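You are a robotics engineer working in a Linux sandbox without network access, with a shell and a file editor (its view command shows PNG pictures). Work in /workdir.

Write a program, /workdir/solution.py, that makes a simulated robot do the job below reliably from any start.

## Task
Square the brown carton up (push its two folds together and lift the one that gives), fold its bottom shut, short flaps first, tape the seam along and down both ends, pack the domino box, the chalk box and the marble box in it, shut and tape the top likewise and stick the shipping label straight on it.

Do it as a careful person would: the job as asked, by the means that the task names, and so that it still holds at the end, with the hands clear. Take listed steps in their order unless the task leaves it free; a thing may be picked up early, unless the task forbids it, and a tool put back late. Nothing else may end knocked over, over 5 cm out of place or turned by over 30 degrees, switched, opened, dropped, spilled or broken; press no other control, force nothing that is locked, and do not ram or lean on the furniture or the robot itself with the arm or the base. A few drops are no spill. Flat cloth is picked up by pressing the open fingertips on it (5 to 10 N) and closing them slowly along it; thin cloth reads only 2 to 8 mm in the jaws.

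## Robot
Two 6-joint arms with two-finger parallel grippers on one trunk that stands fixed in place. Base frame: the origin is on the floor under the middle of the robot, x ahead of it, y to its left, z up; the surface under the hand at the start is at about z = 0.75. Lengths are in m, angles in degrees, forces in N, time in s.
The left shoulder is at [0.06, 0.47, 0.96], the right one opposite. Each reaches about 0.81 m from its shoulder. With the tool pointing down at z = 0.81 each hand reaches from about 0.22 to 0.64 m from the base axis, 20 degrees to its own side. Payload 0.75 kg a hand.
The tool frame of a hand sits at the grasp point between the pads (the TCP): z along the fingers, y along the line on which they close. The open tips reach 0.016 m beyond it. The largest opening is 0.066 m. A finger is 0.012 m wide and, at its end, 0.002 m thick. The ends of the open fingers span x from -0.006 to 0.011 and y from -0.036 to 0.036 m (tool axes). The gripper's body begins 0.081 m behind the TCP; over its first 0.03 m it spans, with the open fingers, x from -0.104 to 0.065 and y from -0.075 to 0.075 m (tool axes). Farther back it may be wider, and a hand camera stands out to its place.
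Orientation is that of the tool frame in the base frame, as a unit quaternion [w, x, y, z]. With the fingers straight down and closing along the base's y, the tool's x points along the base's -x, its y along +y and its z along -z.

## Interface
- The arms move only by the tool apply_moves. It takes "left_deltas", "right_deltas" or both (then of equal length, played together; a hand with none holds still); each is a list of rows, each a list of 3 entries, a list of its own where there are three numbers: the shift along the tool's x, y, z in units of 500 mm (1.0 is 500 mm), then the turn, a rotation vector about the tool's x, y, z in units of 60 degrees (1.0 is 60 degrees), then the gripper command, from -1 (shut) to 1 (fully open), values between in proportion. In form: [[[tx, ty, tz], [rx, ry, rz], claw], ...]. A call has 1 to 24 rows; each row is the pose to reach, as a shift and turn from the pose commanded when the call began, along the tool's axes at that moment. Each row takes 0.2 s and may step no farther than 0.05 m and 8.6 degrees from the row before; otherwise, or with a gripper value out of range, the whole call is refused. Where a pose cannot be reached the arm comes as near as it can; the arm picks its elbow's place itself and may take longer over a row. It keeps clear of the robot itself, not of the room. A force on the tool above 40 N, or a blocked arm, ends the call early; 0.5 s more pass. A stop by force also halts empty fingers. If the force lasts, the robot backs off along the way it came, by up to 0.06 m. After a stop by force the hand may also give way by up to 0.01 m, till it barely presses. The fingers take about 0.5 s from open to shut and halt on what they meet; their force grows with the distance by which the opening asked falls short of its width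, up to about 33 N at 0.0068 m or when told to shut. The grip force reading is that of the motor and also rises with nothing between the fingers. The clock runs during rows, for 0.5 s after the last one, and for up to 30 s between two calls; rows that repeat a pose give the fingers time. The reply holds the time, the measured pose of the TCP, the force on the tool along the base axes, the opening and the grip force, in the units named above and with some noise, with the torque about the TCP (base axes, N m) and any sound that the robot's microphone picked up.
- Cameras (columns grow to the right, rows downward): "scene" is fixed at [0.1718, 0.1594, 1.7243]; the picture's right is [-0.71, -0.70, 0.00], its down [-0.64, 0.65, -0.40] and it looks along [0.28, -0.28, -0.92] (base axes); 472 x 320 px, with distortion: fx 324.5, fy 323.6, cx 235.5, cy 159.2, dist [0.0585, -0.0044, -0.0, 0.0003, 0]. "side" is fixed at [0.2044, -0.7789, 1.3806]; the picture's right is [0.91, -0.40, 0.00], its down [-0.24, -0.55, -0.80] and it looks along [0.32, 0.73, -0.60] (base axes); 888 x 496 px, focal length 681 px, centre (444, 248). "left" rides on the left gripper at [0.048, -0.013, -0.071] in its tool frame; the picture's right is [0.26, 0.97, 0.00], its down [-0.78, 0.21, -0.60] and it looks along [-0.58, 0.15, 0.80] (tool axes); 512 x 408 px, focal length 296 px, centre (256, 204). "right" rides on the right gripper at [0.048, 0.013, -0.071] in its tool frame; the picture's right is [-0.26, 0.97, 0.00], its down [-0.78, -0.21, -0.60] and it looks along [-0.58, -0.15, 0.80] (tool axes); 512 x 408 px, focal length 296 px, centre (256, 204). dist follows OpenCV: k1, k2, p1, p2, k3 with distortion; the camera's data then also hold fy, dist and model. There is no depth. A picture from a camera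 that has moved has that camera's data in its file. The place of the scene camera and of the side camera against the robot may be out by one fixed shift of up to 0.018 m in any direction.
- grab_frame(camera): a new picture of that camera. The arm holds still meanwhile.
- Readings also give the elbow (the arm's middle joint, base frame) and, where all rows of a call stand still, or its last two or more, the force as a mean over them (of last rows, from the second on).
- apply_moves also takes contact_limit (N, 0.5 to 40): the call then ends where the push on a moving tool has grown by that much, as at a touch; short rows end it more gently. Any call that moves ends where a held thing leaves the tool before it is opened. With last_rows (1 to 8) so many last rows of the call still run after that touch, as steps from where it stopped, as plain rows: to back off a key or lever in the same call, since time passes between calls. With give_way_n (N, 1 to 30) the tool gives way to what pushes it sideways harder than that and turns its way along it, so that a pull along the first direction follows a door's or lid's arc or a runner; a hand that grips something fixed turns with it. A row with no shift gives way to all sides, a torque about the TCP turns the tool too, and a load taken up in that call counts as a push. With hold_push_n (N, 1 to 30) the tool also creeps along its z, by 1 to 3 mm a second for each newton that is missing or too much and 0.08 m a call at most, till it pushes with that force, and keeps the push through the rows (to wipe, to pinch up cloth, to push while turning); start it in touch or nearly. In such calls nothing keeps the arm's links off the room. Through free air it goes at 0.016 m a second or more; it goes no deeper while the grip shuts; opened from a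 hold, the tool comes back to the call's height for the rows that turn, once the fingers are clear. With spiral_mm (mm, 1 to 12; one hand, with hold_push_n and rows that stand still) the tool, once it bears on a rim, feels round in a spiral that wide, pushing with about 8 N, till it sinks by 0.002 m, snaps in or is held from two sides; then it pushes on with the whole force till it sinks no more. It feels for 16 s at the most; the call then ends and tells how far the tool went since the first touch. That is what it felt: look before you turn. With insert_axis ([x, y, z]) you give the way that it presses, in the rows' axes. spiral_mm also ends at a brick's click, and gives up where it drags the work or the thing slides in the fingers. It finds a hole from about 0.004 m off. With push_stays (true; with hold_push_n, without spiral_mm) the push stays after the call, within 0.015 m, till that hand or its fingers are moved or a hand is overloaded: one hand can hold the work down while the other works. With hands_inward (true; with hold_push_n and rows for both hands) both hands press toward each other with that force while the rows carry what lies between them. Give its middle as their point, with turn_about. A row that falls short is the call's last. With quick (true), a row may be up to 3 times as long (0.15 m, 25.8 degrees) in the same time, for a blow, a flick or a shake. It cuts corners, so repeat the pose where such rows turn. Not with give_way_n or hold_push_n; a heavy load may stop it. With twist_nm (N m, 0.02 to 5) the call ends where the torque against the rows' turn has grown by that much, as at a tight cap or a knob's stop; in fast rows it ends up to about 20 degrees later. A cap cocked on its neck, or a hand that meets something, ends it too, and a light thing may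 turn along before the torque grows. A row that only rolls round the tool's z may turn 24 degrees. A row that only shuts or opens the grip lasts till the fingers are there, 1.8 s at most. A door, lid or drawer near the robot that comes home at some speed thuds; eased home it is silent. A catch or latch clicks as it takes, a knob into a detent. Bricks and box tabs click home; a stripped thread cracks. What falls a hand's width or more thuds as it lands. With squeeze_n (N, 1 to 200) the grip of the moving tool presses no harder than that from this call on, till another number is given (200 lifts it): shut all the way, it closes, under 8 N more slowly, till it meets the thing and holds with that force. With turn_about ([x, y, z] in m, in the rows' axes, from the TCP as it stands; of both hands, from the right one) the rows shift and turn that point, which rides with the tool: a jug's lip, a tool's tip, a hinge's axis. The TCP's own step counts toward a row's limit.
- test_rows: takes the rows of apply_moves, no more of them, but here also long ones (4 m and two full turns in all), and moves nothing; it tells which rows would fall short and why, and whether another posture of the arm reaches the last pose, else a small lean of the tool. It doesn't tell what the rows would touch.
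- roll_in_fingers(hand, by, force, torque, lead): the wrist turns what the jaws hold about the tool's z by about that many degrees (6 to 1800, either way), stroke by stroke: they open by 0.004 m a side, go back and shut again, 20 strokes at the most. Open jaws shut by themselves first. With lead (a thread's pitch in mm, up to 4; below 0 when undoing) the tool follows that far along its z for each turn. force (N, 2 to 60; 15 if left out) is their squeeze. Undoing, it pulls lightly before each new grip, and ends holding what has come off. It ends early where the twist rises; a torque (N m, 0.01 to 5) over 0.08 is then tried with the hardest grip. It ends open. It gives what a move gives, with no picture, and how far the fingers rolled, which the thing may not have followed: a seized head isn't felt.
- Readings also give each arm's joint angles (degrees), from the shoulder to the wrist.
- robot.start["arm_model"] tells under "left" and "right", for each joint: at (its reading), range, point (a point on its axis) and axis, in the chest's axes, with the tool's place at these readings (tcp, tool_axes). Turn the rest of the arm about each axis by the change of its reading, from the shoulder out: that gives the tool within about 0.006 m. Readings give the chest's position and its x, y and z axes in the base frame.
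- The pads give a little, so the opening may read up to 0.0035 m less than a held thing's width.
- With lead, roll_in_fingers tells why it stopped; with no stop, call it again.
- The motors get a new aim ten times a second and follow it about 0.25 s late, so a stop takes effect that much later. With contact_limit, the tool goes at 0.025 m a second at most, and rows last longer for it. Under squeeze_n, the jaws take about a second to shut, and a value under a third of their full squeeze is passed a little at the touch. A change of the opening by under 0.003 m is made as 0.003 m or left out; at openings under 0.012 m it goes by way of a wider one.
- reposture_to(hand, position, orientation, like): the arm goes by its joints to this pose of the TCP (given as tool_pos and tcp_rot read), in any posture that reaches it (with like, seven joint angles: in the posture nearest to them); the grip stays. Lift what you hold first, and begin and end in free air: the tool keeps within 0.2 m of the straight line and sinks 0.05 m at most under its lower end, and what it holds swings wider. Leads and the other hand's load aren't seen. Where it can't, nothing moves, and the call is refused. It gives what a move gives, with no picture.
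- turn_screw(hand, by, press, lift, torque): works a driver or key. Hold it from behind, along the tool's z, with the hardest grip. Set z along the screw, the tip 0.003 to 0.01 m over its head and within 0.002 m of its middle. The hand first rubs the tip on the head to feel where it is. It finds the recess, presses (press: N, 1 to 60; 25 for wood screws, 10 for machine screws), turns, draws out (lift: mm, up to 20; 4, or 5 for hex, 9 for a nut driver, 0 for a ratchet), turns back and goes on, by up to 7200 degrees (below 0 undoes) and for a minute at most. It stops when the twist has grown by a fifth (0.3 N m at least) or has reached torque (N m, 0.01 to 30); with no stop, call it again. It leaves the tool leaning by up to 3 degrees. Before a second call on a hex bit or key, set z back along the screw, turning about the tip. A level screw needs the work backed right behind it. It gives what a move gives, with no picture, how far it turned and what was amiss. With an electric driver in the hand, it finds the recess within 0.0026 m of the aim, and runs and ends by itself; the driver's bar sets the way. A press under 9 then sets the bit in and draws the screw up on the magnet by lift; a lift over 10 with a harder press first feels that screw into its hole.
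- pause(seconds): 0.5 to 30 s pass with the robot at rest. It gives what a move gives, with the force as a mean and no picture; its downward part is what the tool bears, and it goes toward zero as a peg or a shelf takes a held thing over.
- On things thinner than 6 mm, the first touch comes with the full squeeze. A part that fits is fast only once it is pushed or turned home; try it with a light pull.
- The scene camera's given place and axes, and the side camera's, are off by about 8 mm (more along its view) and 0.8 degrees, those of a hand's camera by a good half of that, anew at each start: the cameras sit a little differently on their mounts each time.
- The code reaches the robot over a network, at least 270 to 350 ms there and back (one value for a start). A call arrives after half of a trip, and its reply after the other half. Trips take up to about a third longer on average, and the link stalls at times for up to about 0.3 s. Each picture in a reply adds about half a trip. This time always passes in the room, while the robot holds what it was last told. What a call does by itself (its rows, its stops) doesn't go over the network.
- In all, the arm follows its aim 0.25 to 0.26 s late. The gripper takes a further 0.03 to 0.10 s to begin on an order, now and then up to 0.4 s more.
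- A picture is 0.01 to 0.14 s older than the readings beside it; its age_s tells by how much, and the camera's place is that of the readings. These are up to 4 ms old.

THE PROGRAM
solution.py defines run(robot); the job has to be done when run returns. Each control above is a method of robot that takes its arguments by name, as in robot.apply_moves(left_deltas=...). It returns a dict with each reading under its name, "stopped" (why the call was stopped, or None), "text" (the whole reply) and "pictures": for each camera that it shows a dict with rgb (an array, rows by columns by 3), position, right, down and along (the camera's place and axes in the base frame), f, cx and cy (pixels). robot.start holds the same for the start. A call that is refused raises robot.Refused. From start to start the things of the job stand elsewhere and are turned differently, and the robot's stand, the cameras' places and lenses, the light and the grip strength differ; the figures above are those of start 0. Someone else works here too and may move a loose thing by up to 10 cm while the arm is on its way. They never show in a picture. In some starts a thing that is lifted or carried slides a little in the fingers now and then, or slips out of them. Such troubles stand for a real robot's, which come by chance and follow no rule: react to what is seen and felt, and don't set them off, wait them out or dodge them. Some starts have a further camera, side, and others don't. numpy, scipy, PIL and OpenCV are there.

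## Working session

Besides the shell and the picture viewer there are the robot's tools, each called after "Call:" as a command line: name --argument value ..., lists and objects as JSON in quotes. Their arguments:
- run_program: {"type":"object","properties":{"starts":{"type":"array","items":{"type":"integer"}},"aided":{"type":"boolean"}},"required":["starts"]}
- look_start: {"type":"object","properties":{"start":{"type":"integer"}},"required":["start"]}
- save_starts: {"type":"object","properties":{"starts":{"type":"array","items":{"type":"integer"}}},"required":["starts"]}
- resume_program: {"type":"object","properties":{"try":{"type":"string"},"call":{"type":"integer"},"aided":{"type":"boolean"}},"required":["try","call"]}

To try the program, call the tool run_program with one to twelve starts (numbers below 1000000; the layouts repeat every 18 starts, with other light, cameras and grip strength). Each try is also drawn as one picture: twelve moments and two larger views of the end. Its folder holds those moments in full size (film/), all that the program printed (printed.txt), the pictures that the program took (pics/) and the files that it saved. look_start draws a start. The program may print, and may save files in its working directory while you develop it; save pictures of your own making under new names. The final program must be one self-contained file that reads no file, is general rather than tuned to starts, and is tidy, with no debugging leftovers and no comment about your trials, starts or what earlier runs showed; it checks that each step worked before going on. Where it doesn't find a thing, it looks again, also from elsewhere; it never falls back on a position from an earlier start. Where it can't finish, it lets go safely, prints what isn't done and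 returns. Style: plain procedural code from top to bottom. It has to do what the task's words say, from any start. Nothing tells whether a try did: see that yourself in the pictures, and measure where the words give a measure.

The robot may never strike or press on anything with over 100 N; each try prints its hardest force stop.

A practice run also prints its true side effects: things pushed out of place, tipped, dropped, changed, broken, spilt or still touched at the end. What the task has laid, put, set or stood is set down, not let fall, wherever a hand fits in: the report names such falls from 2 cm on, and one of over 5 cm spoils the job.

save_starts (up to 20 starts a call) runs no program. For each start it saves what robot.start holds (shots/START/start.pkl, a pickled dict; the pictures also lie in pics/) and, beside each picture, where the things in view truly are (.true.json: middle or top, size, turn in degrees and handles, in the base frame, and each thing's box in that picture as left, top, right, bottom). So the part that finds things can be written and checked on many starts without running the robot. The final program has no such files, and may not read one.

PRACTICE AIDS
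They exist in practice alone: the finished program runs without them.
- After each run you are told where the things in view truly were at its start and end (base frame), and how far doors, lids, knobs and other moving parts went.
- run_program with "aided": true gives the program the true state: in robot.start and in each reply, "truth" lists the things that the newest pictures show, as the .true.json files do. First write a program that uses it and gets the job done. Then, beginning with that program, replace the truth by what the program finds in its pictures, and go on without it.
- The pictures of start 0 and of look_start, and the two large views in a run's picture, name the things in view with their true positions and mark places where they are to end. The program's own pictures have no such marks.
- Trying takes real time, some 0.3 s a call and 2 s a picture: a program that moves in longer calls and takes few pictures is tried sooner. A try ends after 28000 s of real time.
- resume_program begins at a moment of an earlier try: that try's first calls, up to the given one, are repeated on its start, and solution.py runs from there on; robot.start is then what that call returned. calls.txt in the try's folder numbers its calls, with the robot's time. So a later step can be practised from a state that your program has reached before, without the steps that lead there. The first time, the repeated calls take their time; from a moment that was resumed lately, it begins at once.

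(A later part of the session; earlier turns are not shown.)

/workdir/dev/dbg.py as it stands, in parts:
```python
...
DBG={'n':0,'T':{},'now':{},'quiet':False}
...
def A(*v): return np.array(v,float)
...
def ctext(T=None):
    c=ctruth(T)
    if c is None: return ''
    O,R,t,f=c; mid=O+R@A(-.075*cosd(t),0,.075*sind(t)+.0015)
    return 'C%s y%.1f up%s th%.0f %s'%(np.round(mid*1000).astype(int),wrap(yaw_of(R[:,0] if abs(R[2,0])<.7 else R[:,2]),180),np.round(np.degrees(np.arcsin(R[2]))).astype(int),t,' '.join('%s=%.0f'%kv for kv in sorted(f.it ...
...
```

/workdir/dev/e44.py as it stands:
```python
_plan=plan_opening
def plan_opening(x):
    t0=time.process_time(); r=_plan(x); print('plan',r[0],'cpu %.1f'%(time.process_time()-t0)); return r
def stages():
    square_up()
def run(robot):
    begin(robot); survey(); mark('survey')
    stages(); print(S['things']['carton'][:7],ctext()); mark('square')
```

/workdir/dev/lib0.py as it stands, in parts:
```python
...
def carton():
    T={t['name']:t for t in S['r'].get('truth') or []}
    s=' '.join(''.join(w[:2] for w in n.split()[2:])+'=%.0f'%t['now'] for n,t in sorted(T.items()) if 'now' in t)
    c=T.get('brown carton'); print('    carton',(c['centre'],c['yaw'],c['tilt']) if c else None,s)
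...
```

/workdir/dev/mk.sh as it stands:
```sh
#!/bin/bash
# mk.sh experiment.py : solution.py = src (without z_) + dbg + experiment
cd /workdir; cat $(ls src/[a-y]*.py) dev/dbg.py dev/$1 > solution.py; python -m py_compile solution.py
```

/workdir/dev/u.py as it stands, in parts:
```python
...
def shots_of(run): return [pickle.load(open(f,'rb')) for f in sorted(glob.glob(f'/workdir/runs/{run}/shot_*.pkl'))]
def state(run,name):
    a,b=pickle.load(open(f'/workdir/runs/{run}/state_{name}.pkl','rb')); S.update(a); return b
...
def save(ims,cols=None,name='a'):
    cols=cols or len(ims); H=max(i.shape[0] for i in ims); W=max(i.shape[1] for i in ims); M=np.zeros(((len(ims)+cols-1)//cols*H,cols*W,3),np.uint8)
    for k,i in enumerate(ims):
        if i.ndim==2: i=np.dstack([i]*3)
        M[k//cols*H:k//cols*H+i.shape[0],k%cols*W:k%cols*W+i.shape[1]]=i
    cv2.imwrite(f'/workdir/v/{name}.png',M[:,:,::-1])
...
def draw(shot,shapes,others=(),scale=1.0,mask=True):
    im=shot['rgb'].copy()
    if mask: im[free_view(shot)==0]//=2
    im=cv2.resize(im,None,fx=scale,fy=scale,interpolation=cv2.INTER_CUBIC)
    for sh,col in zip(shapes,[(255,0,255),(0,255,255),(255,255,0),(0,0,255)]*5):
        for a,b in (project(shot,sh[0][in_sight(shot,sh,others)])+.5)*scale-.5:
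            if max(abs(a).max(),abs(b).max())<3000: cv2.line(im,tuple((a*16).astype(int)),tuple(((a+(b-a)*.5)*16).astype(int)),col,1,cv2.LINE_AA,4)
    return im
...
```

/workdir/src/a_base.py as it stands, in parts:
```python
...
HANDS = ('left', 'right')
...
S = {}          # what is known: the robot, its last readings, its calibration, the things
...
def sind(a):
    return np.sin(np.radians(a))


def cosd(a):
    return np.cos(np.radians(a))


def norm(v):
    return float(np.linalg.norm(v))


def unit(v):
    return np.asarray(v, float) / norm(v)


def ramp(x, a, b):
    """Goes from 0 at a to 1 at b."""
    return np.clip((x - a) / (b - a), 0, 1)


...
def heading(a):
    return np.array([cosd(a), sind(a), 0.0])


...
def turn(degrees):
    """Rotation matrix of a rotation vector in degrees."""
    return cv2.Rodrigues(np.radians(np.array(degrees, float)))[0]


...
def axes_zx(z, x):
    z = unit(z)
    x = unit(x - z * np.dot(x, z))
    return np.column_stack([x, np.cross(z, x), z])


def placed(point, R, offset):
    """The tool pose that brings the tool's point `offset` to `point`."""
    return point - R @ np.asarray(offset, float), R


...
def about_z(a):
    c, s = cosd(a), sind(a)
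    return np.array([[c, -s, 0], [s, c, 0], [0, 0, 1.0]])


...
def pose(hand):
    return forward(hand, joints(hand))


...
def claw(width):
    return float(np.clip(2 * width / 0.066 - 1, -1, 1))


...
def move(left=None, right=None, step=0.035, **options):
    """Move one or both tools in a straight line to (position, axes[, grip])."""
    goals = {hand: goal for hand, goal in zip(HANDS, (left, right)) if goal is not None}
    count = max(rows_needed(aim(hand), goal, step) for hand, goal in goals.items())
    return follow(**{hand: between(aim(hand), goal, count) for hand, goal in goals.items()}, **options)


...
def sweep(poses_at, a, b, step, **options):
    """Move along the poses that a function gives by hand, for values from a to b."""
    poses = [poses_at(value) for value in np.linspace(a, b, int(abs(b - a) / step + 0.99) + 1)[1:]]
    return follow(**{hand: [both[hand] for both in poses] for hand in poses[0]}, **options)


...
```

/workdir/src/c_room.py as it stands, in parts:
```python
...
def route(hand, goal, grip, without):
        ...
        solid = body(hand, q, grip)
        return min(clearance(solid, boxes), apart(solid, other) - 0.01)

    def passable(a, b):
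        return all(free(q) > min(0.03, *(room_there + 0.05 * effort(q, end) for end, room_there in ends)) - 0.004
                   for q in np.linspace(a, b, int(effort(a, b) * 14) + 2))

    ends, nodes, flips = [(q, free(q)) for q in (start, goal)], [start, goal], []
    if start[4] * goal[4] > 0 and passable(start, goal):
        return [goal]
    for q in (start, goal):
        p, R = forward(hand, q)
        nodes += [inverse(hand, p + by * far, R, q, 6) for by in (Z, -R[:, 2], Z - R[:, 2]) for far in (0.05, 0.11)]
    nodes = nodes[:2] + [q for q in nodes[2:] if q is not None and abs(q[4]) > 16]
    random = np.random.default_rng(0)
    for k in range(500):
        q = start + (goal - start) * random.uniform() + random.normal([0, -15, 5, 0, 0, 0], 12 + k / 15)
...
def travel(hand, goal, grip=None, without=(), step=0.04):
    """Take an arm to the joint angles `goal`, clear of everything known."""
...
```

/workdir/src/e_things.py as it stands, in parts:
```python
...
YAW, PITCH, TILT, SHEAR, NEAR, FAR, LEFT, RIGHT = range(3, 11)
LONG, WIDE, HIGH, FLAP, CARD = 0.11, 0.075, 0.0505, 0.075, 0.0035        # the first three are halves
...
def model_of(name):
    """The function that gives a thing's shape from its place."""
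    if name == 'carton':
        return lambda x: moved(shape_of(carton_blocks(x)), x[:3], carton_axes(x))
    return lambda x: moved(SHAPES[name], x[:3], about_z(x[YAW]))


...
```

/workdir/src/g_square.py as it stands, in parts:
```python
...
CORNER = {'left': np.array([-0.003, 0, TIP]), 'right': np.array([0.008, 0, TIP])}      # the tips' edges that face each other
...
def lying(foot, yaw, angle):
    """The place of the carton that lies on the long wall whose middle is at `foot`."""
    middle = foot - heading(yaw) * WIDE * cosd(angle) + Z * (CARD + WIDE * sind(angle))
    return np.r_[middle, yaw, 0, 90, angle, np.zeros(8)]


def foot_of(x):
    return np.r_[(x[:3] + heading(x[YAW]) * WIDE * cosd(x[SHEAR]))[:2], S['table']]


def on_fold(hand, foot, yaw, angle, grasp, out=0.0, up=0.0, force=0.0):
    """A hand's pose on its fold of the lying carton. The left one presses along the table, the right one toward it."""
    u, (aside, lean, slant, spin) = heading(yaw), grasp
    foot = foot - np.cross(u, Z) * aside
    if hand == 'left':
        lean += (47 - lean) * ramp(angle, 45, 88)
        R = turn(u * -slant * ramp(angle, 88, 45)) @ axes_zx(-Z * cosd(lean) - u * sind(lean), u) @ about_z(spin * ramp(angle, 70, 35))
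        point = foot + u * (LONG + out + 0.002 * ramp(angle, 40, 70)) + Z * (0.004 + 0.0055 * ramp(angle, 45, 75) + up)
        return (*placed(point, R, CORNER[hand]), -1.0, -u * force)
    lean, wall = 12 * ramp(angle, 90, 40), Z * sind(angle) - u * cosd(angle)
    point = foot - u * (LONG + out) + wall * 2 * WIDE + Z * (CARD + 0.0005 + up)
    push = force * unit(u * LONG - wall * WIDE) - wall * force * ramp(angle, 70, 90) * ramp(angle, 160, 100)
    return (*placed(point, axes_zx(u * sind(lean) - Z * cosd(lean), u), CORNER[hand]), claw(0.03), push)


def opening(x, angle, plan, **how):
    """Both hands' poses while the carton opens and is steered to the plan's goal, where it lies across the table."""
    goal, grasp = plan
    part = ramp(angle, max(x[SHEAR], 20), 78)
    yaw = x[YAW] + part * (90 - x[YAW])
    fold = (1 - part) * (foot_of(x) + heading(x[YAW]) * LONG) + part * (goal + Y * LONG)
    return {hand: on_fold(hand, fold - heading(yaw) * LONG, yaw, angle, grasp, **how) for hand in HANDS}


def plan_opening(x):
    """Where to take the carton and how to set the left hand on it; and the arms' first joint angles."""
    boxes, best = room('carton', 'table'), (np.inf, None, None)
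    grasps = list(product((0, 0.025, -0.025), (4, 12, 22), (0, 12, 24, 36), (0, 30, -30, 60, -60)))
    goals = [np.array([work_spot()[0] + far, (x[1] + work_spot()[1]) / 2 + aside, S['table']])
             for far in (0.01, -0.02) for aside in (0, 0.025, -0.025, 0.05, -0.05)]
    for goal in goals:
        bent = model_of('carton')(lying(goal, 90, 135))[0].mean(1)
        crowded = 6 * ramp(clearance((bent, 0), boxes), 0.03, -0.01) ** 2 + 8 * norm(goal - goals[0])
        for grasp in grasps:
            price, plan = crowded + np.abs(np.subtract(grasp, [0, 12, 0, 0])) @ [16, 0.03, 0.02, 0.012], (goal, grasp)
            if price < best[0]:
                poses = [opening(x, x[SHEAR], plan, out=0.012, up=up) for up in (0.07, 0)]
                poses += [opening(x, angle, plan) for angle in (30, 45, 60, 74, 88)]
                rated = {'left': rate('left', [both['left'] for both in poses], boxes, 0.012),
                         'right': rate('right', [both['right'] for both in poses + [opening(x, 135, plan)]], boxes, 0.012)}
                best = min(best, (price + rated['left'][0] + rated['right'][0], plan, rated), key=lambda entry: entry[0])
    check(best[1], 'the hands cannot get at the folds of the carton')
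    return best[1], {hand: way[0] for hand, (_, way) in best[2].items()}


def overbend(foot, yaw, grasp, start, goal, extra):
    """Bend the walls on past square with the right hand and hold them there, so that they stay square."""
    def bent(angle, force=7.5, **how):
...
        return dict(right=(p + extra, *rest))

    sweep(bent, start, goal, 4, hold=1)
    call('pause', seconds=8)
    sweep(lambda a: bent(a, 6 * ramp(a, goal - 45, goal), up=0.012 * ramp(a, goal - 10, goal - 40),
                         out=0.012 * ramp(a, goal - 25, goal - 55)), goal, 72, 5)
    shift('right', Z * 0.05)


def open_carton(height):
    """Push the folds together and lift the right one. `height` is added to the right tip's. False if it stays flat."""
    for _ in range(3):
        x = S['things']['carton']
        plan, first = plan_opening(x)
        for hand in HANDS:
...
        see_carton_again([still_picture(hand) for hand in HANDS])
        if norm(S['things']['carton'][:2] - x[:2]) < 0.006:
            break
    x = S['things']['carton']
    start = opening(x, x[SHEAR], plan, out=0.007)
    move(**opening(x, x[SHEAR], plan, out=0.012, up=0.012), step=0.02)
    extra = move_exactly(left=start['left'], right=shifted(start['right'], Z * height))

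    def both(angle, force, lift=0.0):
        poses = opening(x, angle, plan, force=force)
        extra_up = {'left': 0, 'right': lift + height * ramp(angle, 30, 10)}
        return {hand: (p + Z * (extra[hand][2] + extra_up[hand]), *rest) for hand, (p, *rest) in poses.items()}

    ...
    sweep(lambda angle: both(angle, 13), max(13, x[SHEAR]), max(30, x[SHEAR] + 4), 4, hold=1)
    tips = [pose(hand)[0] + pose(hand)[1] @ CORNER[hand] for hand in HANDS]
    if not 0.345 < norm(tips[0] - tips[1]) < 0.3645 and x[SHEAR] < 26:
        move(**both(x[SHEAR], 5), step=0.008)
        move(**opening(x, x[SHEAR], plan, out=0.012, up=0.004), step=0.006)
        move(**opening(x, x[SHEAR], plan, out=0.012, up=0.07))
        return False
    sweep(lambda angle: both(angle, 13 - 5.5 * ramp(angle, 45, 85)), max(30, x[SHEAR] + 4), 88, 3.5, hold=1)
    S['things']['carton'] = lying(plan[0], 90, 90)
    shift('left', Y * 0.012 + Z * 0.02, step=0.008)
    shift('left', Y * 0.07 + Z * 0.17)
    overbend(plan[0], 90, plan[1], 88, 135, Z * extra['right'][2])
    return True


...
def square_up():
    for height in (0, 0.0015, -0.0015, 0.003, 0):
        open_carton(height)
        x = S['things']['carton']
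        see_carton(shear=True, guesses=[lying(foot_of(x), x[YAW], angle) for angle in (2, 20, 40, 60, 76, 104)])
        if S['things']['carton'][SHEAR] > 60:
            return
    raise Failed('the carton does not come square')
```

```bash
cd /workdir
python - <<'E'
s=open('src/g_square.py').read()
a=s.index('def on_fold'); b=s.index('def plan_opening')
s=s[:a]+'''def on_fold(hand, foot, yaw, angle, grasp, out=0.0, up=0.0, force=0.0):
    """A hand's pose on its fold of the lying carton. The left one presses along the table, the right one toward it.

    At first the left tip stands on the table and meets the lower layer, while the right one leans over the upper layer."""
    u, (aside, lean, slant, spin) = heading(yaw), grasp
    foot = foot - np.cross(u, Z) * aside
    if hand == 'left':
        lean += (47 - lean) * ramp(angle, 45, 88)
        R = turn(u * -slant * ramp(angle, 88, 45)) @ axes_zx(-Z * cosd(lean) - u * sind(lean), u) @ about_z(spin * ramp(angle, 70, 35))
        point = foot + u * (LONG + out + 0.002 * ramp(angle, 40, 70)) + Z * (0.01 * sind(lean) + 0.005 * ramp(angle, 24, 34) + up)
        return (*placed(point, R, CORNER[hand]), -1.0, -u * force - Z * 4 * ramp(angle, 30, 20) * (up == 0))
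    lean, wall = 8 * ramp(angle, 60, 25), Z * sind(angle) - u * cosd(angle)
    point = foot - u * (LONG + out) + wall * 2 * WIDE + Z * (0.002 + 0.002 * ramp(angle, 30, 80) + up)
    push = force * unit(u * LONG - wall * WIDE) - wall * force * ramp(angle, 70, 90) * ramp(angle, 160, 100)
    return (*placed(point, axes_zx(-u * sind(lean) - Z * cosd(lean), u), CORNER[hand]), claw(0.03), push)


def opening(x, angle, plan, **how):
    """Both hands' poses while the carton opens and is steered to the plan's goal, where it lies across the table."""
    goal, grasp = plan
    part = ramp(angle, max(x[SHEAR], 30), 80)
    yaw = x[YAW] + part * (90 - x[YAW])
    fold = (1 - part) * (foot_of(x) + heading(x[YAW]) * (LONG + 0.005)) + part * (goal + Y * LONG)
    return {hand: on_fold(hand, fold - heading(yaw) * LONG, yaw, angle, grasp, **how) for hand in HANDS}


'''+s[b:]
s=s.replace("(4, 12, 22), (0, 12","(6, 15, 22), (0, 12").replace("[0, 12, 0, 0]","[0, 15, 0, 0]")
s=s.replace("poses = [opening(x, x[SHEAR], plan, out=0.012, up=up) for up in (0.07, 0)]","poses = [ready(x, plan, up) for up in (0.07, 0)]")
s=s.replace("def plan_opening",'''def ready(x, plan, up):
    """Both hands' poses beside the folds."""
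    return dict(left=opening(x, x[SHEAR], plan, up=up)['left'], right=opening(x, x[SHEAR], plan, up=up, out=0.011)['right'])


def plan_opening''')
a=s.index("    start = opening(x, x[SHEAR], plan, out=0.007)"); b=s.index("    S['things']['carton'] = lying(plan[0], 90, 90)")
s=s[:a]+'''    move(**ready(x, plan, 0.012), step=0.02)
    move(**ready(x, plan, 0), step=0.003, hold=1)

    def holds(angle):
        """Whether the tips are as far apart as the folds at this angle."""
        left, right = (pose(hand)[0] + pose(hand)[1] @ CORNER[hand] for hand in HANDS)
        print(DBG['n'],angle,'span %.1f'%(1000*(norm(left - right) - 2 * norm(X * LONG + heading(angle) * WIDE))),'z',np.round(1000*(A(left[2],right[2])-S['table']),1),S['read']['left_wrist_force'],S['read']['right_wrist_force'],ctext()[18:])
        return abs(norm(left - right) - 2 * norm(X * LONG + heading(angle) * WIDE)) < 0.007

    first = x[SHEAR]
    for angle, force in ((first, 8), (7, 12), (7, 16), (7, 20), (7, 24), (16, 22), (28, 16)):
        move(**opening(x, max(angle, first), plan, force=force), step=0.003, hold=1)
        if not holds(max(angle, first)):
            move(**opening(x, first, plan, force=5), step=0.008)
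            move(**opening(x, first, plan, out=0.008, up=0.005), step=0.006)
            move(**ready(x, plan, 0.07))
            return False
    sweep(lambda angle: opening(x, angle, plan, force=14 - 6.5 * ramp(angle, 35, 85)), max(28, first), 88, 3, hold=1)
    holds(88)
'''+s[b:]
s=s.replace("travel(hand, first[hand], opening(x, x[SHEAR], plan)[hand][2])","travel(hand, first[hand], ready(x, plan, 0)[hand][2])")
s=s.replace("overbend(plan[0], 90, plan[1], 88, 135, Z * extra['right'][2])","overbend(plan[0], 90, plan[1], 88, 135)").replace("start, goal, extra):","start, goal):")
s=s.replace("""        p, *rest = on_fold('right', foot, yaw, angle, grasp, force=force, **how)
        return dict(right=(p + extra, *rest))""","""        return dict(right=on_fold('right', foot, yaw, angle, grasp, force=force, **how))""")
s=s.replace("def open_carton(height):","def open_carton():").replace(" `height` is added to the right tip's.","").replace("for height in (0, 0.0015, -0.0015, 0.003, 0):","for _ in range(2):").replace("open_carton(height)","open_carton()")
open('src/g_square.py','w').write(s)
E
sed -i 's/^def holds/def holds/' src/g_square.py; cat > dev/mocks.py <<'E'
E
python dev/dry.py e44.py $(cat dev/all.txt) 2>&1 | grep -v span | cut -c1-200; bash dev/mk.sh e44.py
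```

```text
009_start0
plan (array([ 0.415 , -0.1958,  0.7507]), (0.025, 6, 24, 0)) cpu 7.9
    square_up:137>open_carton:99 l:label=10 [[49, 53, 65, -3, 37, -71], [34, 14, 137, -6, 36, 160]]
    square_up:137>open_carton:109 l:label=10 [[49, 53, 65, -3, 37, -71], [35, 16, 135, -5, 37, 160]]
    square_up:137>open_carton:109 l:label=10 [[49, 53, 65, -3, 37, -71], [35, 13, 134, -5, 40, 160]]
    square_up:137>open_carton:109 l:label=10 [[49, 53, 65, -3, 37, -71], [35, 13, 134, -5, 40, 160]]
    square_up:137>open_carton:109 l:label=10 [[49, 53, 65, -3, 37, -71], [35, 13, 134, -5, 40, 160]]
    square_up:137>open_carton:109 l:label=10 [[49, 53, 65, -3, 37, -71], [35, 13, 134, -5, 40, 160]]
    square_up:137>open_carton:109 l:label=10 [[49, 53, 65, -3, 37, -71], [36, 10, 133, -4, 45, 160]]
    square_up:137>open_carton:109 l:label=10 [[49, 53, 65, -3, 37, -71], [36, 6, 129, -4, 51, 160]]
    ok, robot time 51 cpu 8
009_start1
plan (array([ 0.415 , -0.1235,  0.7486]), (0, 15, 0, 0)) cpu 0.1
    ok, robot time 49 cpu 1
060_start2
plan (array([ 0.415 , -0.2071,  0.7543]), (0.025, 15, 12, 0)) cpu 3.8
    ok, robot time 51 cpu 4
060_start3
plan (array([ 0.415 , -0.149 ,  0.7516]), (0, 15, 0, 0)) cpu 0.1
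    square_up:137>open_carton:115 l:domino box=12 [[44, 50, 80, 71, 34, -102], [29, 14, 99, 0, 67, 119]]
    square_up:137>open_carton:118 l:domino box=8 [[43, 47, 84, 70, 35, -102]]
    ok, robot time 50 cpu 1
060_start4
plan (array([ 0.415 , -0.2042,  0.7538]), (0.025, 15, 24, 0)) cpu 6.6
    square_up:137>open_carton:99 l:domino box=11 [[45, 60, 53, 14, 42, -88], [28, 16, 133, -7, 38, 155]]
    square_up:137>open_carton:109 l:domino box=11 [[45, 60, 53, 14, 42, -88], [29, 17, 131, -6, 39, 156]]
    square_up:137>open_carton:109 l:domino box=11 [[45, 60, 53, 14, 42, -88], [30, 15, 131, -6, 42, 155]]
    square_up:137>open_carton:109 l:domino box=11 [[45, 60, 53, 14, 42, -88], [30, 15, 131, -6, 42, 155]]
    square_up:137>open_carton:109 l:domino box=11 [[45, 60, 53, 14, 42, -88], [30, 15, 131, -6, 42, 155]]
    square_up:137>open_carton:109 l:domino box=11 [[45, 60, 53, 14, 42, -88], [30, 15, 131, -6, 42, 155]]
    square_up:137>open_carton:109 l:domino box=11 [[45, 60, 53, 14, 42, -88], [30, 11, 129, -5, 47, 155]]
    square_up:137>open_carton:109 l:domino box=11 [[45, 59, 53, 14, 42, -88], [31, 8, 126, -4, 53, 155]]
    ok, robot time 51 cpu 7
060_start5
plan (array([ 0.4211, -0.248 ,  0.7524]), (0.025, 22, 0, 0)) cpu 9.9
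    square_up:137>open_carton:115 l:domino box=10 [[53, 62, 56, 53, 34, -75], [16, 4, 112, 0, 64, 106]]
    square_up:137>open_carton:118 l:domino box=6 [[52, 57, 61, 54, 34, -77]]
    ok, robot time 51 cpu 10
060_start6
plan (array([ 0.415, -0.146,  0.752]), (0, 15, 0, 0)) cpu 0.1
    ok, robot time 49 cpu 1
009_start7
plan (array([ 0.415 , -0.1795,  0.7517]), (0.025, 15, 0, 0)) cpu 3.0
    ok, robot time 50 cpu 3
060_start8
plan (array([ 0.415 , -0.1361,  0.7508]), (0, 15, 12, 0)) cpu 0.3
    ok, robot time 50 cpu 1
```

Call:
run_program --starts '[0,1,2,4]' --aided true

```text
start 0: the program crashed; ended at 147 s after 74 calls; force stops 0; side effects: none; picture: runs/062_start0/film.png
truly, at the start (base frame, m): brown carton middle [0.44, -0.107, 0.752], turned -120.0 degrees; domino box middle [0.322, 0.154, 0.773], turned -97.0 degrees; brown carton inside top [0.402, -0.085, 0.828], turned -120.0 degrees; chalk box middle [0.41, 0.123, 0.77], turned -90.0 degrees; marble box middle [0.423, 0.232, 0.778], turned -86.0 degrees; shipping label middle [0.537, 0.139, 0.831], turned -94.0 degrees; black packing board middle [0.439, 0.181, 0.753], turned -94.0 degrees; brown carton front bottom flap middle [0.363, -0.063, 0.752], turned to 0.0 degrees (shut 90.0, open 0.0); label feeder middle [0.563, 0.137, 0.793], turned -94.0 degrees; brown carton left bottom flap middle [0.384, -0.035, 0.758], turned to 0.0 degrees (shut 90.0, open 0.0); brown carton back bottom flap middle [0.289, -0.193, 0.761], turned to 0.0 degrees (shut 90.0, open 0.0); brown carton left wall middle [0.458, -0.077, 0.758], turned to 2.0 degrees (shut 90.0, open 0.0); brown carton back wall middle [0.366, -0.237, 0.761], turned to 178.0 degrees (shut 90.0, open 0.0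); brown carton right bottom flap middle [0.275, -0.226, 0.754], turned to -0.0 degrees (shut 90.0, open 0.0); brown carton right wall middle [0.348, -0.268, 0.754], turned to 2.0 degrees (shut 90.0, open 0.0); brown carton left top flap middle [0.531, -0.119, 0.758], turned to 0.0 degrees (shut 90.0, open 0.0)
truly, at the end (base frame, m): brown carton middle [0.446, -0.106, 0.752], turned -122.0 degrees; domino box middle [0.322, 0.154, 0.773], turned -97.0 degrees; brown carton inside top [0.408, -0.082, 0.828], turned -122.0 degrees; chalk box middle [0.41, 0.123, 0.77], turned -90.0 degrees; marble box middle [0.423, 0.232, 0.778], turned -86.0 degrees; shipping label middle [0.537, 0.139, 0.831], turned -94.0 degrees; brown carton back top flap middle [0.442, -0.28, 0.761], turned to 0.0 degrees (shut 90.0, open 0.0); brown carton right top flap middle [0.421, -0.308, 0.754], turned to -0.0 degrees (shut 90.0, open 0.0); brown carton left bottom flap middle [0.392, -0.031, 0.758], turned to 0.0 degrees (shut 90.0, open 0.0); brown carton back wall middle [0.367, -0.233, 0.761], turned to 178.0 degrees (shut 90.0, open 0.0); brown carton right wall middle [0.348, -0.263, 0.754], turned to 2.0 degrees (shut 90.0, open 0.0); brown carton front bottom flap middle [0.37, -0.059, 0.752], turned to 0.0 degrees (shut 90.0, open 0.0); brown carton left wall middle [0.464, -0.076, 0.758], turned to 2.0 degrees (shut 90.0, open 0.0); brown carton right bottom flap middle [0.276, -0.218, 0.754], turned to -0.0 degrees (shut 90.0, open 0.0); brown carton back bottom flap middle [0.291, -0.186, 0.761], turned to 0.0 degrees (shut 90.0, open 0.0); red tape gun middle [0.413, -0.526, 0.785], turned 10.0 degrees
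truly, parts that move: brown carton front bottom flap turns from 90 (shut) to 0 (open) degrees: 0 at the start, 0 to 0 on the way, 0 at the end; brown carton left bottom flap turns from 90 (shut) to 0 (open) degrees: 0 at the start, 0 to 0 on the way, 0 at the end; brown carton back bottom flap turns from 90 (shut) to 0 (open) degrees: 0 at the start, 0 to 0 on the way, 0 at the end; brown carton left wall turns from 90 (shut) to 0 (open) degrees: 2 at the start, 2 to 2 on the way, 2 at the end; brown carton back wall turns from 90 (shut) to 0 (open) degrees: 178 at the start, 178 to 178 on the way, 178 at the end; brown carton right bottom flap turns from 90 (shut) to 0 (open) degrees: -0 at the start, -0 to -0 on the way, -0 at the end; brown carton right wall turns from 90 (shut) to 0 (open) degrees: 2 at the start, 2 to 2 on the way, 2 at the end; brown carton left top flap turns from 90 (shut) to 0 (open) degrees: 0 at the start, 0 to 0 on the way, 0 at the end
MARK survey call 38 t 54 cpu 21
plan (array([ 0.415 , -0.1967,  0.7503]), (0, 6, 24, 0)) cpu 7.1
47 2.0 span -13.0 z [ 0.7 13.3] [-3.6, 12.5, 9.8] [-4.6, -3.1, 2.0] y60.0 up[ 0  0 90] th2 
plan (array([ 0.415 , -0.1975,  0.7503]), (0.025, 6, 24, 0)) cpu 4.8
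65 1.642022028975127 span -12.3 z [ 0.8 13.4] [-3.0, 12.2, 10.1] [-4.7, -3.3, 1.9] y58.2 up[ 0  0 90] th2 
Traceback (most recent call last):
  File "solution.py", line 1285, in run
    stages(); print(S['things']['carton'][:7],ctext()); mark('square')
    ~~~~~~^^
  File "solution.py", line 1282, in stages
    square_up()
    ~~~~~~~~~^^
  File "solution.py", line 1228, in square_up
    raise Failed('the carton does not come square')
<run_path>.Failed: the carton does not come square

start 1: the program ran to its end; ended at 135 s after 66 calls; force stops 0; side effects: none; picture: runs/062_start1/film.png
truly, at the start (base frame, m): domino box middle [0.273, 0.247, 0.773], turned -98.0 degrees; brown carton inside top [0.317, -0.008, 0.828], turned -90.0 degrees; chalk box middle [0.361, 0.214, 0.77], turned -91.0 degrees; marble box middle [0.375, 0.323, 0.778], turned -87.0 degrees; shipping label middle [0.487, 0.228, 0.831], turned -95.0 degrees; brown carton left wall middle [0.362, 0.027, 0.758], turned to 2.0 degrees (shut 90.0, open 0.0); brown carton front bottom flap middle [0.273, -0.009, 0.752], turned to 0.0 degrees (shut 90.0, open 0.0); brown carton left bottom flap middle [0.277, 0.027, 0.758], turned to 0.0 degrees (shut 90.0, open 0.0); brown carton back wall middle [0.363, -0.158, 0.761], turned to 178.0 degrees (shut 90.0, open 0.0); brown carton front top flap middle [0.451, -0.008, 0.752], turned to 0.0 degrees (shut 90.0, open 0.0); brown carton left top flap middle [0.447, 0.028, 0.758], turned to 0.0 degrees (shut 90.0, open 0.0); brown carton back bottom flap middle [0.274, -0.158, 0.761], turned to 0.0 degrees (shut 90.0, open 0.0); brown carton back top flap middle [0.452, -0.157, 0.761], turned to 0.0 degrees (shut 90.0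, open 0.0); black packing board middle [0.391, 0.272, 0.753], turned -95.0 degrees; brown carton right wall middle [0.363, -0.193, 0.754], turned to 2.0 degrees (shut 90.0, open 0.0); brown carton right bottom flap middle [0.278, -0.194, 0.754], turned to -0.0 degrees (shut 90.0, open 0.0)
truly, at the end (base frame, m): domino box middle [0.273, 0.247, 0.773], turned -98.0 degrees; brown carton inside top [0.368, -0.118, 0.828], turned -91.0 degrees; chalk box middle [0.361, 0.214, 0.77], turned -91.0 degrees; marble box middle [0.375, 0.323, 0.778], turned -87.0 degrees; shipping label middle [0.487, 0.228, 0.831], turned -95.0 degrees; brown carton back wall middle [0.412, -0.113, 0.905], turned to 88.3 degrees (shut 90.0, open 0.0); brown carton back bottom flap middle [0.323, -0.113, 0.905], turned to 0.0 degrees (shut 90.0, open 0.0); brown carton back top flap middle [0.501, -0.114, 0.905], turned to 0.0 degrees (shut 90.0, open 0.0); brown carton right wall middle [0.411, -0.228, 0.829], turned to 91.7 degrees (shut 90.0, open 0.0); brown carton left wall middle [0.413, -0.004, 0.829], turned to 91.7 degrees (shut 90.0, open 0.0); brown carton right bottom flap middle [0.326, -0.227, 0.829], turned to -0.0 degrees (shut 90.0, open 0.0); brown carton left bottom flap middle [0.328, -0.003, 0.829], turned to 0.0 degrees (shut 90.0, open 0.0); brown carton right top flap middle [0.496, -0.228, 0.829], turned to -0.0 degrees (shut 90.0, open 0.0); brown carton left top flap middle [0.498, -0.005, 0.829], turned to 0.0 degrees (shut 90.0, open 0.0); red tape gun middle [0.358, -0.389, 0.785], turned 10.0 degrees; green side board middle [0.359, -0.403, 0.753], turned -90.0 degrees
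truly, parts that move: brown carton left wall turns from 90 (shut) to 0 (open) degrees: 2 at the start, 2 to 135 on the way, 91.7 at the end; brown carton front bottom flap turns from 90 (shut) to 0 (open) degrees: 0 at the start, 0 to 0.2 on the way, 0.2 at the end; brown carton left bottom flap turns from 90 (shut) to 0 (open) degrees: 0 at the start, 0 to 0 on the way, 0 at the end; brown carton back wall turns from 90 (shut) to 0 (open) degrees: 178 at the start, 45 to 178 on the way, 88.3 at the end; brown carton front top flap turns from 90 (shut) to 0 (open) degrees: 0 at the start, 0 to 0.1 on the way, 0.1 at the end; brown carton left top flap turns from 90 (shut) to 0 (open) degrees: 0 at the start, 0 to 0 on the way, 0 at the end; brown carton back bottom flap turns from 90 (shut) to 0 (open) degrees: 0 at the start, 0 to 0 on the way, 0 at the end; brown carton back top flap turns from 90 (shut) to 0 (open) degrees: 0 at the start, 0 to 0 on the way, 0 at the end
MARK survey call 38 t 52 cpu 19
plan (array([ 0.415 , -0.123 ,  0.7496]), (0, 15, 0, 0)) cpu 0.1
47 2.0 span 2.3 z [2.1 8. ] [-5.9, 13.9, 4.5] [-5.9, -13.3, 2.8] 9.6 up[ 0  0 90] th2 
48 7 span 2.7 z [ 2.2 19.1] [-5.1, 20.2, 2.7] [-0.1, -14.6, -4.4] .9 up[ 0  0 90] th6 
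49 7 span 2.0 z [ 2.3 19.8] [-4.3, 21.3, 2.8] [6.2, -14.6, -3.0] .9 up[ 0  0 90] th6 
50 7 span 1.9 z [ 2.3 20.1] [2.8, 20.9, -0.5] [2.3, -22.8, -3.2] .5 up[ 0  0 90] th6 
51 7 span 1.9 z [ 2.3 20.3] [3.2, 24.0, -4.4] [0.3, -24.5, -2.5] .4 up[ 0  0 90] th6 
52 16 span 2.4 z [ 2.8 44.1] [-0.3, 27.4, -3.2] [-2.0, -27.6, -1.3] 0.0 up[ 0  0 90] th16 
53 28 span 1.6 z [ 3.2 78.3] [4.9, 13.9, -5.6] [-0.7, -18.1, 2.7] 0.0 up[ 0  0 90] th30 
54 88 span -15.7 z [ 16.9 151.8] [0.6, 2.4, 1.3] [-3.7, -5.5, 8.3] y88.3 up[ 4  0 86] th97 
[ 0.4095 -0.12    0.825  89.0441  0.     90.     91.5578] C[ 412 -116  829] y89.4 up[ 0  0 90] th92 
MARK square call 66 t 135 cpu 21

start 2: the program crashed; ended at 140 s after 74 calls; force stops 0; side effects: none; picture: runs/062_start2/film.png
truly, at the start (base frame, m): brown carton middle [0.44, -0.13, 0.752], turned -105.0 degrees; domino box middle [0.317, 0.127, 0.773], turned -94.0 degrees; brown carton inside top [0.397, -0.118, 0.828], turned -105.0 degrees; chalk box middle [0.407, 0.101, 0.77], turned -87.0 degrees; marble box middle [0.414, 0.21, 0.778], turned -83.0 degrees; shipping label middle [0.532, 0.123, 0.831], turned -91.0 degrees; brown carton front bottom flap middle [0.354, -0.106, 0.752], turned to 0.0 degrees (shut 90.0, open 0.0); brown carton left bottom flap middle [0.367, -0.073, 0.758], turned to 0.0 degrees (shut 90.0, open 0.0); brown carton back bottom flap middle [0.314, -0.251, 0.761], turned to 0.0 degrees (shut 90.0, open 0.0); brown carton left wall middle [0.449, -0.096, 0.758], turned to 2.0 degrees (shut 90.0, open 0.0); black packing board middle [0.433, 0.16, 0.753], turned -91.0 degrees; brown carton back wall middle [0.4, -0.274, 0.761], turned to 178.0 degrees (shut 90.0, open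 0.0); brown carton left top flap middle [0.531, -0.118, 0.758], turned to 0.0 degrees (shut 90.0, open 0.0); brown carton front top flap middle [0.525, -0.153, 0.752], turned to 0.0 degrees (shut 90.0, open 0.0); label feeder middle [0.558, 0.123, 0.793], turned -91.0 degrees; brown carton back top flap middle [0.486, -0.298, 0.761], turned to 0.0 degrees (shut 90.0, open 0.0)
truly, at the end (base frame, m): brown carton middle [0.435, -0.132, 0.752], turned -103.0 degrees; domino box middle [0.317, 0.127, 0.773], turned -94.0 degrees; brown carton inside top [0.392, -0.122, 0.828], turned -103.0 degrees; chalk box middle [0.407, 0.101, 0.77], turned -87.0 degrees; marble box middle [0.414, 0.21, 0.778], turned -83.0 degrees; shipping label middle [0.532, 0.123, 0.831], turned -91.0 degrees; brown carton back wall middle [0.402, -0.278, 0.761], turned to 178.0 degrees (shut 90.0, open 0.0); brown carton left bottom flap middle [0.36, -0.079, 0.758], turned to 0.0 degrees (shut 90.0, open 0.0); brown carton back top flap middle [0.489, -0.298, 0.761], turned to 0.0 degrees (shut 90.0, open 0.0); brown carton front bottom flap middle [0.349, -0.112, 0.752], turned to 0.0 degrees (shut 90.0, open 0.0); brown carton back bottom flap middle [0.316, -0.259, 0.761], turned to 0.0 degrees (shut 90.0, open 0.0); brown carton left wall middle [0.443, -0.098, 0.758], turned to 2.0 degrees (shut 90.0, open 0.0); red tape gun middle [0.419, -0.539, 0.785], turned 11.0 degrees; brown carton left top flap middle [0.526, -0.117, 0.758], turned to 0.0 degrees (shut 90.0, open 0.0); brown carton front top flap middle [0.522, -0.152, 0.752], turned to 0.0 degrees (shut 90.0, open 0.0); green side board middle [0.42, -0.553, 0.753], turned -89.0 degrees
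truly, parts that move: brown carton front bottom flap turns from 90 (shut) to 0 (open) degrees: 0 at the start, 0 to 0 on the way, 0 at the end; brown carton left bottom flap turns from 90 (shut) to 0 (open) degrees: 0 at the start, 0 to 0 on the way, 0 at the end; brown carton back bottom flap turns from 90 (shut) to 0 (open) degrees: 0 at the start, 0 to 0 on the way, 0 at the end; brown carton left wall turns from 90 (shut) to 0 (open) degrees: 2 at the start, 2 to 2 on the way, 2 at the end; brown carton back wall turns from 90 (shut) to 0 (open) degrees: 178 at the start, 178 to 178 on the way, 178 at the end; brown carton left top flap turns from 90 (shut) to 0 (open) degrees: 0 at the start, 0 to 0 on the way, 0 at the end; brown carton front top flap turns from 90 (shut) to 0 (open) degrees: 0 at the start, 0 to 0 on the way, 0 at the end; brown carton back top flap turns from 90 (shut) to 0 (open) degrees: 0 at the start, 0 to 0 on the way, 0 at the end
MARK survey call 38 t 52 cpu 20
plan (array([ 0.415 , -0.207 ,  0.7546]), (0.025, 15, 12, 0)) cpu 3.6
47 2.0 span -18.8 z [ 3.9 11.5] [-1.5, 2.8, 7.5] [-4.6, -3.0, 2.4] y77.2 up[ 0  0 90] th2 
plan (array([ 0.415 , -0.2077,  0.7546]), (0, 15, 24, 0)) cpu 2.9
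65 4.139934434673337 span -11.6 z [ 4.1 16.2] [-2.9, 9.5, 6.3] [-5.9, -2.7, 1.8] y77.3 up[ 0  0 90] th2 
Traceback (most recent call last):
  File "solution.py", line 1285, in run
    stages(); print(S['things']['carton'][:7],ctext()); mark('square')
    ~~~~~~^^
  File "solution.py", line 1282, in stages
    square_up()
    ~~~~~~~~~^^
  File "solution.py", line 1228, in square_up
    raise Failed('the carton does not come square')
<run_path>.Failed: the carton does not come square

start 4: the program ran to its end; ended at 145 s after 66 calls; force stops 0; side effects: none; picture: runs/062_start4/film.png
truly, at the start (base frame, m): brown carton middle [0.46, -0.139, 0.752], turned -122.0 degrees; domino box middle [0.402, 0.13, 0.773], turned -86.0 degrees; brown carton inside top [0.422, -0.116, 0.828], turned -122.0 degrees; chalk box middle [0.494, 0.117, 0.77], turned -79.0 degrees; marble box middle [0.486, 0.226, 0.778], turned -75.0 degrees; shipping label middle [0.615, 0.157, 0.831], turned -83.0 degrees; black packing board middle [0.512, 0.179, 0.753], turned -83.0 degrees; brown carton back bottom flap middle [0.305, -0.22, 0.761], turned to 0.0 degrees (shut 90.0, open 0.0); brown carton front bottom flap middle [0.384, -0.092, 0.752], turned to 0.0 degrees (shut 90.0, open 0.0); brown carton left bottom flap middle [0.406, -0.064, 0.758], turned to 0.0 degrees (shut 90.0, open 0.0); brown carton back wall middle [0.381, -0.266, 0.761], turned to 178.0 degrees (shut 90.0, open 0.0); label feeder middle [0.641, 0.16, 0.793], turned -83.0 degrees; brown carton left wall middle [0.478, -0.109, 0.758], turned to 2.0 degrees (shut 90.0, open 0.0); brown carton back top flap middle [0.456, -0.313, 0.761], turned to 0.0 degrees (shut 90.0, open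 0.0); brown carton front top flap middle [0.535, -0.186, 0.752], turned to 0.0 degrees (shut 90.0, open 0.0); brown carton left top flap middle [0.55, -0.154, 0.758], turned to 0.0 degrees (shut 90.0, open 0.0)
truly, at the end (base frame, m): brown carton middle [0.403, -0.207, 0.752], turned -91.0 degrees; domino box middle [0.402, 0.13, 0.773], turned -86.0 degrees; brown carton inside top [0.358, -0.206, 0.828], turned -91.0 degrees; chalk box middle [0.494, 0.117, 0.77], turned -79.0 degrees; marble box middle [0.486, 0.226, 0.778], turned -75.0 degrees; shipping label middle [0.615, 0.157, 0.831], turned -83.0 degrees; brown carton back bottom flap middle [0.314, -0.201, 0.905], turned to 0.0 degrees (shut 90.0, open 0.0); brown carton back wall middle [0.403, -0.202, 0.905], turned to 88.3 degrees (shut 90.0, open 0.0); brown carton left bottom flap middle [0.319, -0.091, 0.829], turned to 0.0 degrees (shut 90.0, open 0.0); brown carton back top flap middle [0.492, -0.203, 0.905], turned to 0.0 degrees (shut 90.0, open 0.0); brown carton right wall middle [0.401, -0.316, 0.829], turned to 91.7 degrees (shut 90.0, open 0.0); brown carton left wall middle [0.404, -0.092, 0.829], turned to 91.7 degrees (shut 90.0, open 0.0); brown carton right bottom flap middle [0.316, -0.315, 0.829], turned to -0.0 degrees (shut 90.0, open 0.0); brown carton right top flap middle [0.486, -0.317, 0.829], turned to -0.0 degrees (shut 90.0, open 0.0); brown carton left top flap middle [0.489, -0.094, 0.829], turned to 0.0 degrees (shut 90.0, open 0.0); brown carton front bottom flap middle [0.314, -0.205, 0.752], turned to 0.5 degrees (shut 90.0, open 0.0)
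truly, parts that move: brown carton back bottom flap turns from 90 (shut) to 0 (open) degrees: 0 at the start, 0 to 0 on the way, 0 at the end; brown carton front bottom flap turns from 90 (shut) to 0 (open) degrees: 0 at the start, 0 to 0.5 on the way, 0.5 at the end; brown carton left bottom flap turns from 90 (shut) to 0 (open) degrees: 0 at the start, 0 to 0 on the way, 0 at the end; brown carton back wall turns from 90 (shut) to 0 (open) degrees: 178 at the start, 45 to 178 on the way, 88.3 at the end; brown carton left wall turns from 90 (shut) to 0 (open) degrees: 2 at the start, 2 to 135 on the way, 91.7 at the end; brown carton back top flap turns from 90 (shut) to 0 (open) degrees: 0 at the start, 0 to 0 on the way, 0 at the end; brown carton front top flap turns from 90 (shut) to 0 (open) degrees: 0 at the start, 0 to 0 on the way, 0 at the end; brown carton left top flap turns from 90 (shut) to 0 (open) degrees: 0 at the start, 0 to 0 on the way, 0 at the end
MARK survey call 38 t 51 cpu 21
plan (array([ 0.415 , -0.204 ,  0.7533]), (0.025, 15, 24, 0)) cpu 7.3
47 2.0 span 1.0 z [4.1 8.8] [2.6, 7.3, 10.2] [-9.7, -10.5, 1.6] y57.4 up[ 0  0 90] th2 
48 7 span 1.1 z [ 4.  21.3] [14.7, 2.5, 10.4] [-7.4, -11.2, -5.0] y57.4 up[-2  0 88] th2 
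49 7 span 0.6 z [ 4.3 21.7] [15.1, 6.3, 8.9] [-6.3, -11.7, -3.7] y57.5 up[ 0  0 90] th7 
50 7 span 0.5 z [ 4.2 21.8] [10.5, 14.1, 9.4] [-9.5, -16.1, -1.8] y57.8 up[ 0  0 90] th7 
51 7 span 0.3 z [ 4.5 22.4] [17.4, 10.7, 7.4] [-15.6, -22.8, -2.2] y57.9 up[ 0  0 90] th7 
52 16 span 0.5 z [ 4.5 45.4] [6.7, 21.3, 9.0] [-14.4, -21.8, -2.3] y57.9 up[ 0  0 90] th16 
53 28 span 0.5 z [ 4.4 76.7] [17.3, 5.5, 1.4] [-7.4, -11.8, -0.4] y57.9 up[ 0  0 90] th29 
54 88 span -11.9 z [ 13.6 153.3] [2.1, -0.5, -0.2] [-1.9, -3.9, 10.0] y89.4 up[ 3  0 87] th94 
[ 0.4095 -0.2012  0.8314 89.686   0.     90.     91.9571] C[ 403 -204  829] y89.3 up[ 0  0 90] th92 
MARK square call 66 t 144 cpu 31
```

```bash
cd /workdir && for k in 0 2; do echo == $k; grep open_carton runs/062_start$k/trace.txt | grep -v "travel\|still_pic" | sed 's/stages>square_up>//; s/open_carton>//' | cut -c1-190 | head -12; done; cat > /tmp/p.py <<'E'
exec(open('/workdir/dev/u.py').read())
ims=[]
for r in ('062_start0','062_start2'):
    state(r,'survey'); sh=shots_of(r)
    for s in sh[18:20]:
        print(r,s['n'],s['hand'],np.round(s['things']['carton'][:7],4))
        ims.append(draw(s,[model_of('carton')(s['things']['carton'])],scale=1.5))
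save(ims,2)
E
python /tmp/p.py
```

```text
== 0
45 t=96 move L [487 -10 775] e[-2  1 -2] F[ 2 -2  2] g0.0 R [ 295 -349  789] e[3 0 3] F[2 0 4] g29.9 | C[ 403 -172  756] y60.2 up[ 0  0 90] th2 
46 t=98 move L [488 -11 765] e[-1  1  0] F[-14  13  12] g0.0 R [ 295 -347  776] e[3 2 1] F[2 0 3] g29.9 | C[ 403 -172  756] y60.2 up[ 0  0 90] th2 
47 t=100 move L [488 -11 765] e[-1  1  0] F[-4 12 10] g0.0 R [ 307 -331  780] e[10  9  6] F[-5 -3  2] g29.9 | C[ 405 -169  756] y60.0 up[ 0  0 90] th2 
48 t=101 move L [484 -15 765] e[-5 -4  0] F[ 5 -5  6] g0.0 R [ 305 -333  779] e[8 7 5] F[1 0 2] g29.9 | C[ 403 -173  756] y60.2 up[ 0  0 90] th2 
49 t=102 move L [496  -6 775] e[ 3 -1  5] F[  8 -10  -3] g0.0 R [ 295 -344  778] e[ 2  2 -1] F[ 4  4 -5] g29.9 | C[ 403 -173  756] y60.1 up[ 0  0 90] th2 
50 t=104 move L [491 -11 841] e[1 0 5] F[-1 -1 -2] g0.0 R [ 291 -349  842] e[ 0  0 -2] F[-1  0 -4] g29.9 | C[ 403 -173  756] y60.1 up[ 0  0 90] th2 
63 t=130 move L [468   2 774] e[ 0  0 -3] F[ 1 -2  2] g0.0 R [ 272 -334  789] e[1 2 3] F[1 0 3] g29.9 | C[ 403 -173  756] y60.1 up[ 0  0 90] th2 
64 t=133 move L [467   4 765] e[-1  2  0] F[-7  7 14] g0.0 R [ 272 -334  775] e[2 2 2] F[1 1 4] g29.9 | C[ 403 -173  756] y60.1 up[ 0  0 90] th2 
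65 t=135 move L [467   4 765] e[-1  2  0] F[-3 12 10] g0.0 R [ 286 -317  780] e[ 9 10  7] F[-5 -3  2] g29.9 | C[ 407 -168  756] y58.2 up[ 0  0 90] th2 
66 t=136 move L [467   3 765] e[-1  1  0] F[-2  6 11] g0.0 R [ 284 -319  779] e[8 8 5] F[0 1 3] g29.9 | C[ 407 -169  756] y58.1 up[ 0  0 90] th2 
67 t=137 move L [474   7 776] e[ 3 -2  5] F[ 6 -8 -4] g0.0 R [ 274 -331  779] e[1 2 0] F[ 4  4 -5] g29.9 | C[ 406 -170  756] y58.1 up[ 0  0 90] th2 
68 t=138 move L [467   4 841] e[0 2 5] F[-1  1 -3] g0.0 R [ 270 -336  844] e[-1  1  0] F[-1 -1 -5] g29.9 | C[ 406 -170  756] y58.1 up[ 0  0 90] th2 
== 2
45 t=89 move L [453  -6 784] e[ 1 -1  1] F[ 1 -2  4] g0.0 R [ 349 -384  794] e[2 1 3] F[2 0 3] g30.1 | C[ 420 -202  756] y74.7 up[ 0  0 90] th2 
46 t=91 move L [451  -4 773] e[-1  1  1] F[-1  1 17] g0.0 R [ 349 -383  780] e[2 1 1] F[2 1 3] g30.1 | C[ 420 -202  756] y74.7 up[ 0  0 90] th2 
47 t=93 move L [444 -12 773] e[-8 -7  1] F[-2  3  8] g0.0 R [ 355 -366  783] e[5 8 4] F[-5 -3  2] g30.1 | C[ 419 -205  756] y77.2 up[ 0  0 90] th2 
48 t=94 move L [444 -12 773] e[-8 -7  1] F[ 1 -4  8] g0.0 R [ 354 -369  782] e[4 5 3] F[1 2 2] g30.1 | C[ 419 -205  756] y77.3 up[ 0  0 90] th2 
49 t=95 move L [456   3 778] e[3 0 2] F[ 7 -9 -4] g0.0 R [ 350 -381  784] e[2 0 0] F[ 5  2 -4] g30.1 | C[ 419 -205  756] y77.3 up[ 0  0 90] th2 
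50 t=96 move L [453  -6 842] e[ 1 -1  1] F[ 0  1 -3] g0.0 R [ 348 -384  846] e[ 1  0 -3] F[ 0  0 -6] g30.1 | C[ 419 -205  756] y77.3 up[ 0  0 90] th2 
63 t=122 move L [469 -13 784] e[1 1 1] F[-2  3  2] g0.0 R [ 387 -398  798] e[2 0 1] F[2 1 2] g30.1 | C[ 419 -205  756] y77.3 up[ 0  0 90] th2 
64 t=125 move L [470 -12 772] e[2 2 1] F[-9 10 10] g0.0 R [ 386 -398  785] e[2 0 1] F[ 0 -1  4] g30.1 | C[ 419 -205  756] y77.3 up[ 0  0 90] th2 
65 t=127 move L [468 -16 772] e[ 0 -2  1] F[-3 10  6] g0.0 R [ 394 -379  788] e[7 8 3] F[-6 -3  2] g30.1 | C[ 419 -205  756] y77.3 up[ 0  0 90] th2 
66 t=128 move L [467 -17 772] e[-1 -3  1] F[ 2  0 13] g0.0 R [ 390 -383  786] e[3 4 1] F[2 1 1] g30.1 | C[ 419 -205  756] y77.3 up[ 0  0 90] th2 
67 t=129 move L [472  -7 778] e[ 2 -1  2] F[  7 -10  -3] g0.0 R [ 386 -395  789] e[1 1 0] F[ 6  2 -4] g30.1 | C[ 419 -205  756] y77.3 up[ 0  0 90] th2 
68 t=130 move L [470 -13 842] e[2 1 2] F[ 0  1 -4] g0.0 R [ 386 -398  855] e[1 0 1] F[-2  2 -4] g30.1 | C[ 419 -205  756] y77.3 up[ 0  0 90] th2 
062_start0 42 left [ 0.3944 -0.1834  0.7563 59.196   0.     90.      2.    ]
062_start0 44 right [ 0.3944 -0.1834  0.7563 59.196   0.     90.      2.    ]
062_start2 42 left [ 0.4265 -0.2039  0.7606 75.5627  0.     90.      2.    ]
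062_start2 44 right [ 0.4265 -0.2039  0.7606 75.5627  0.     90.      2.    ]
```

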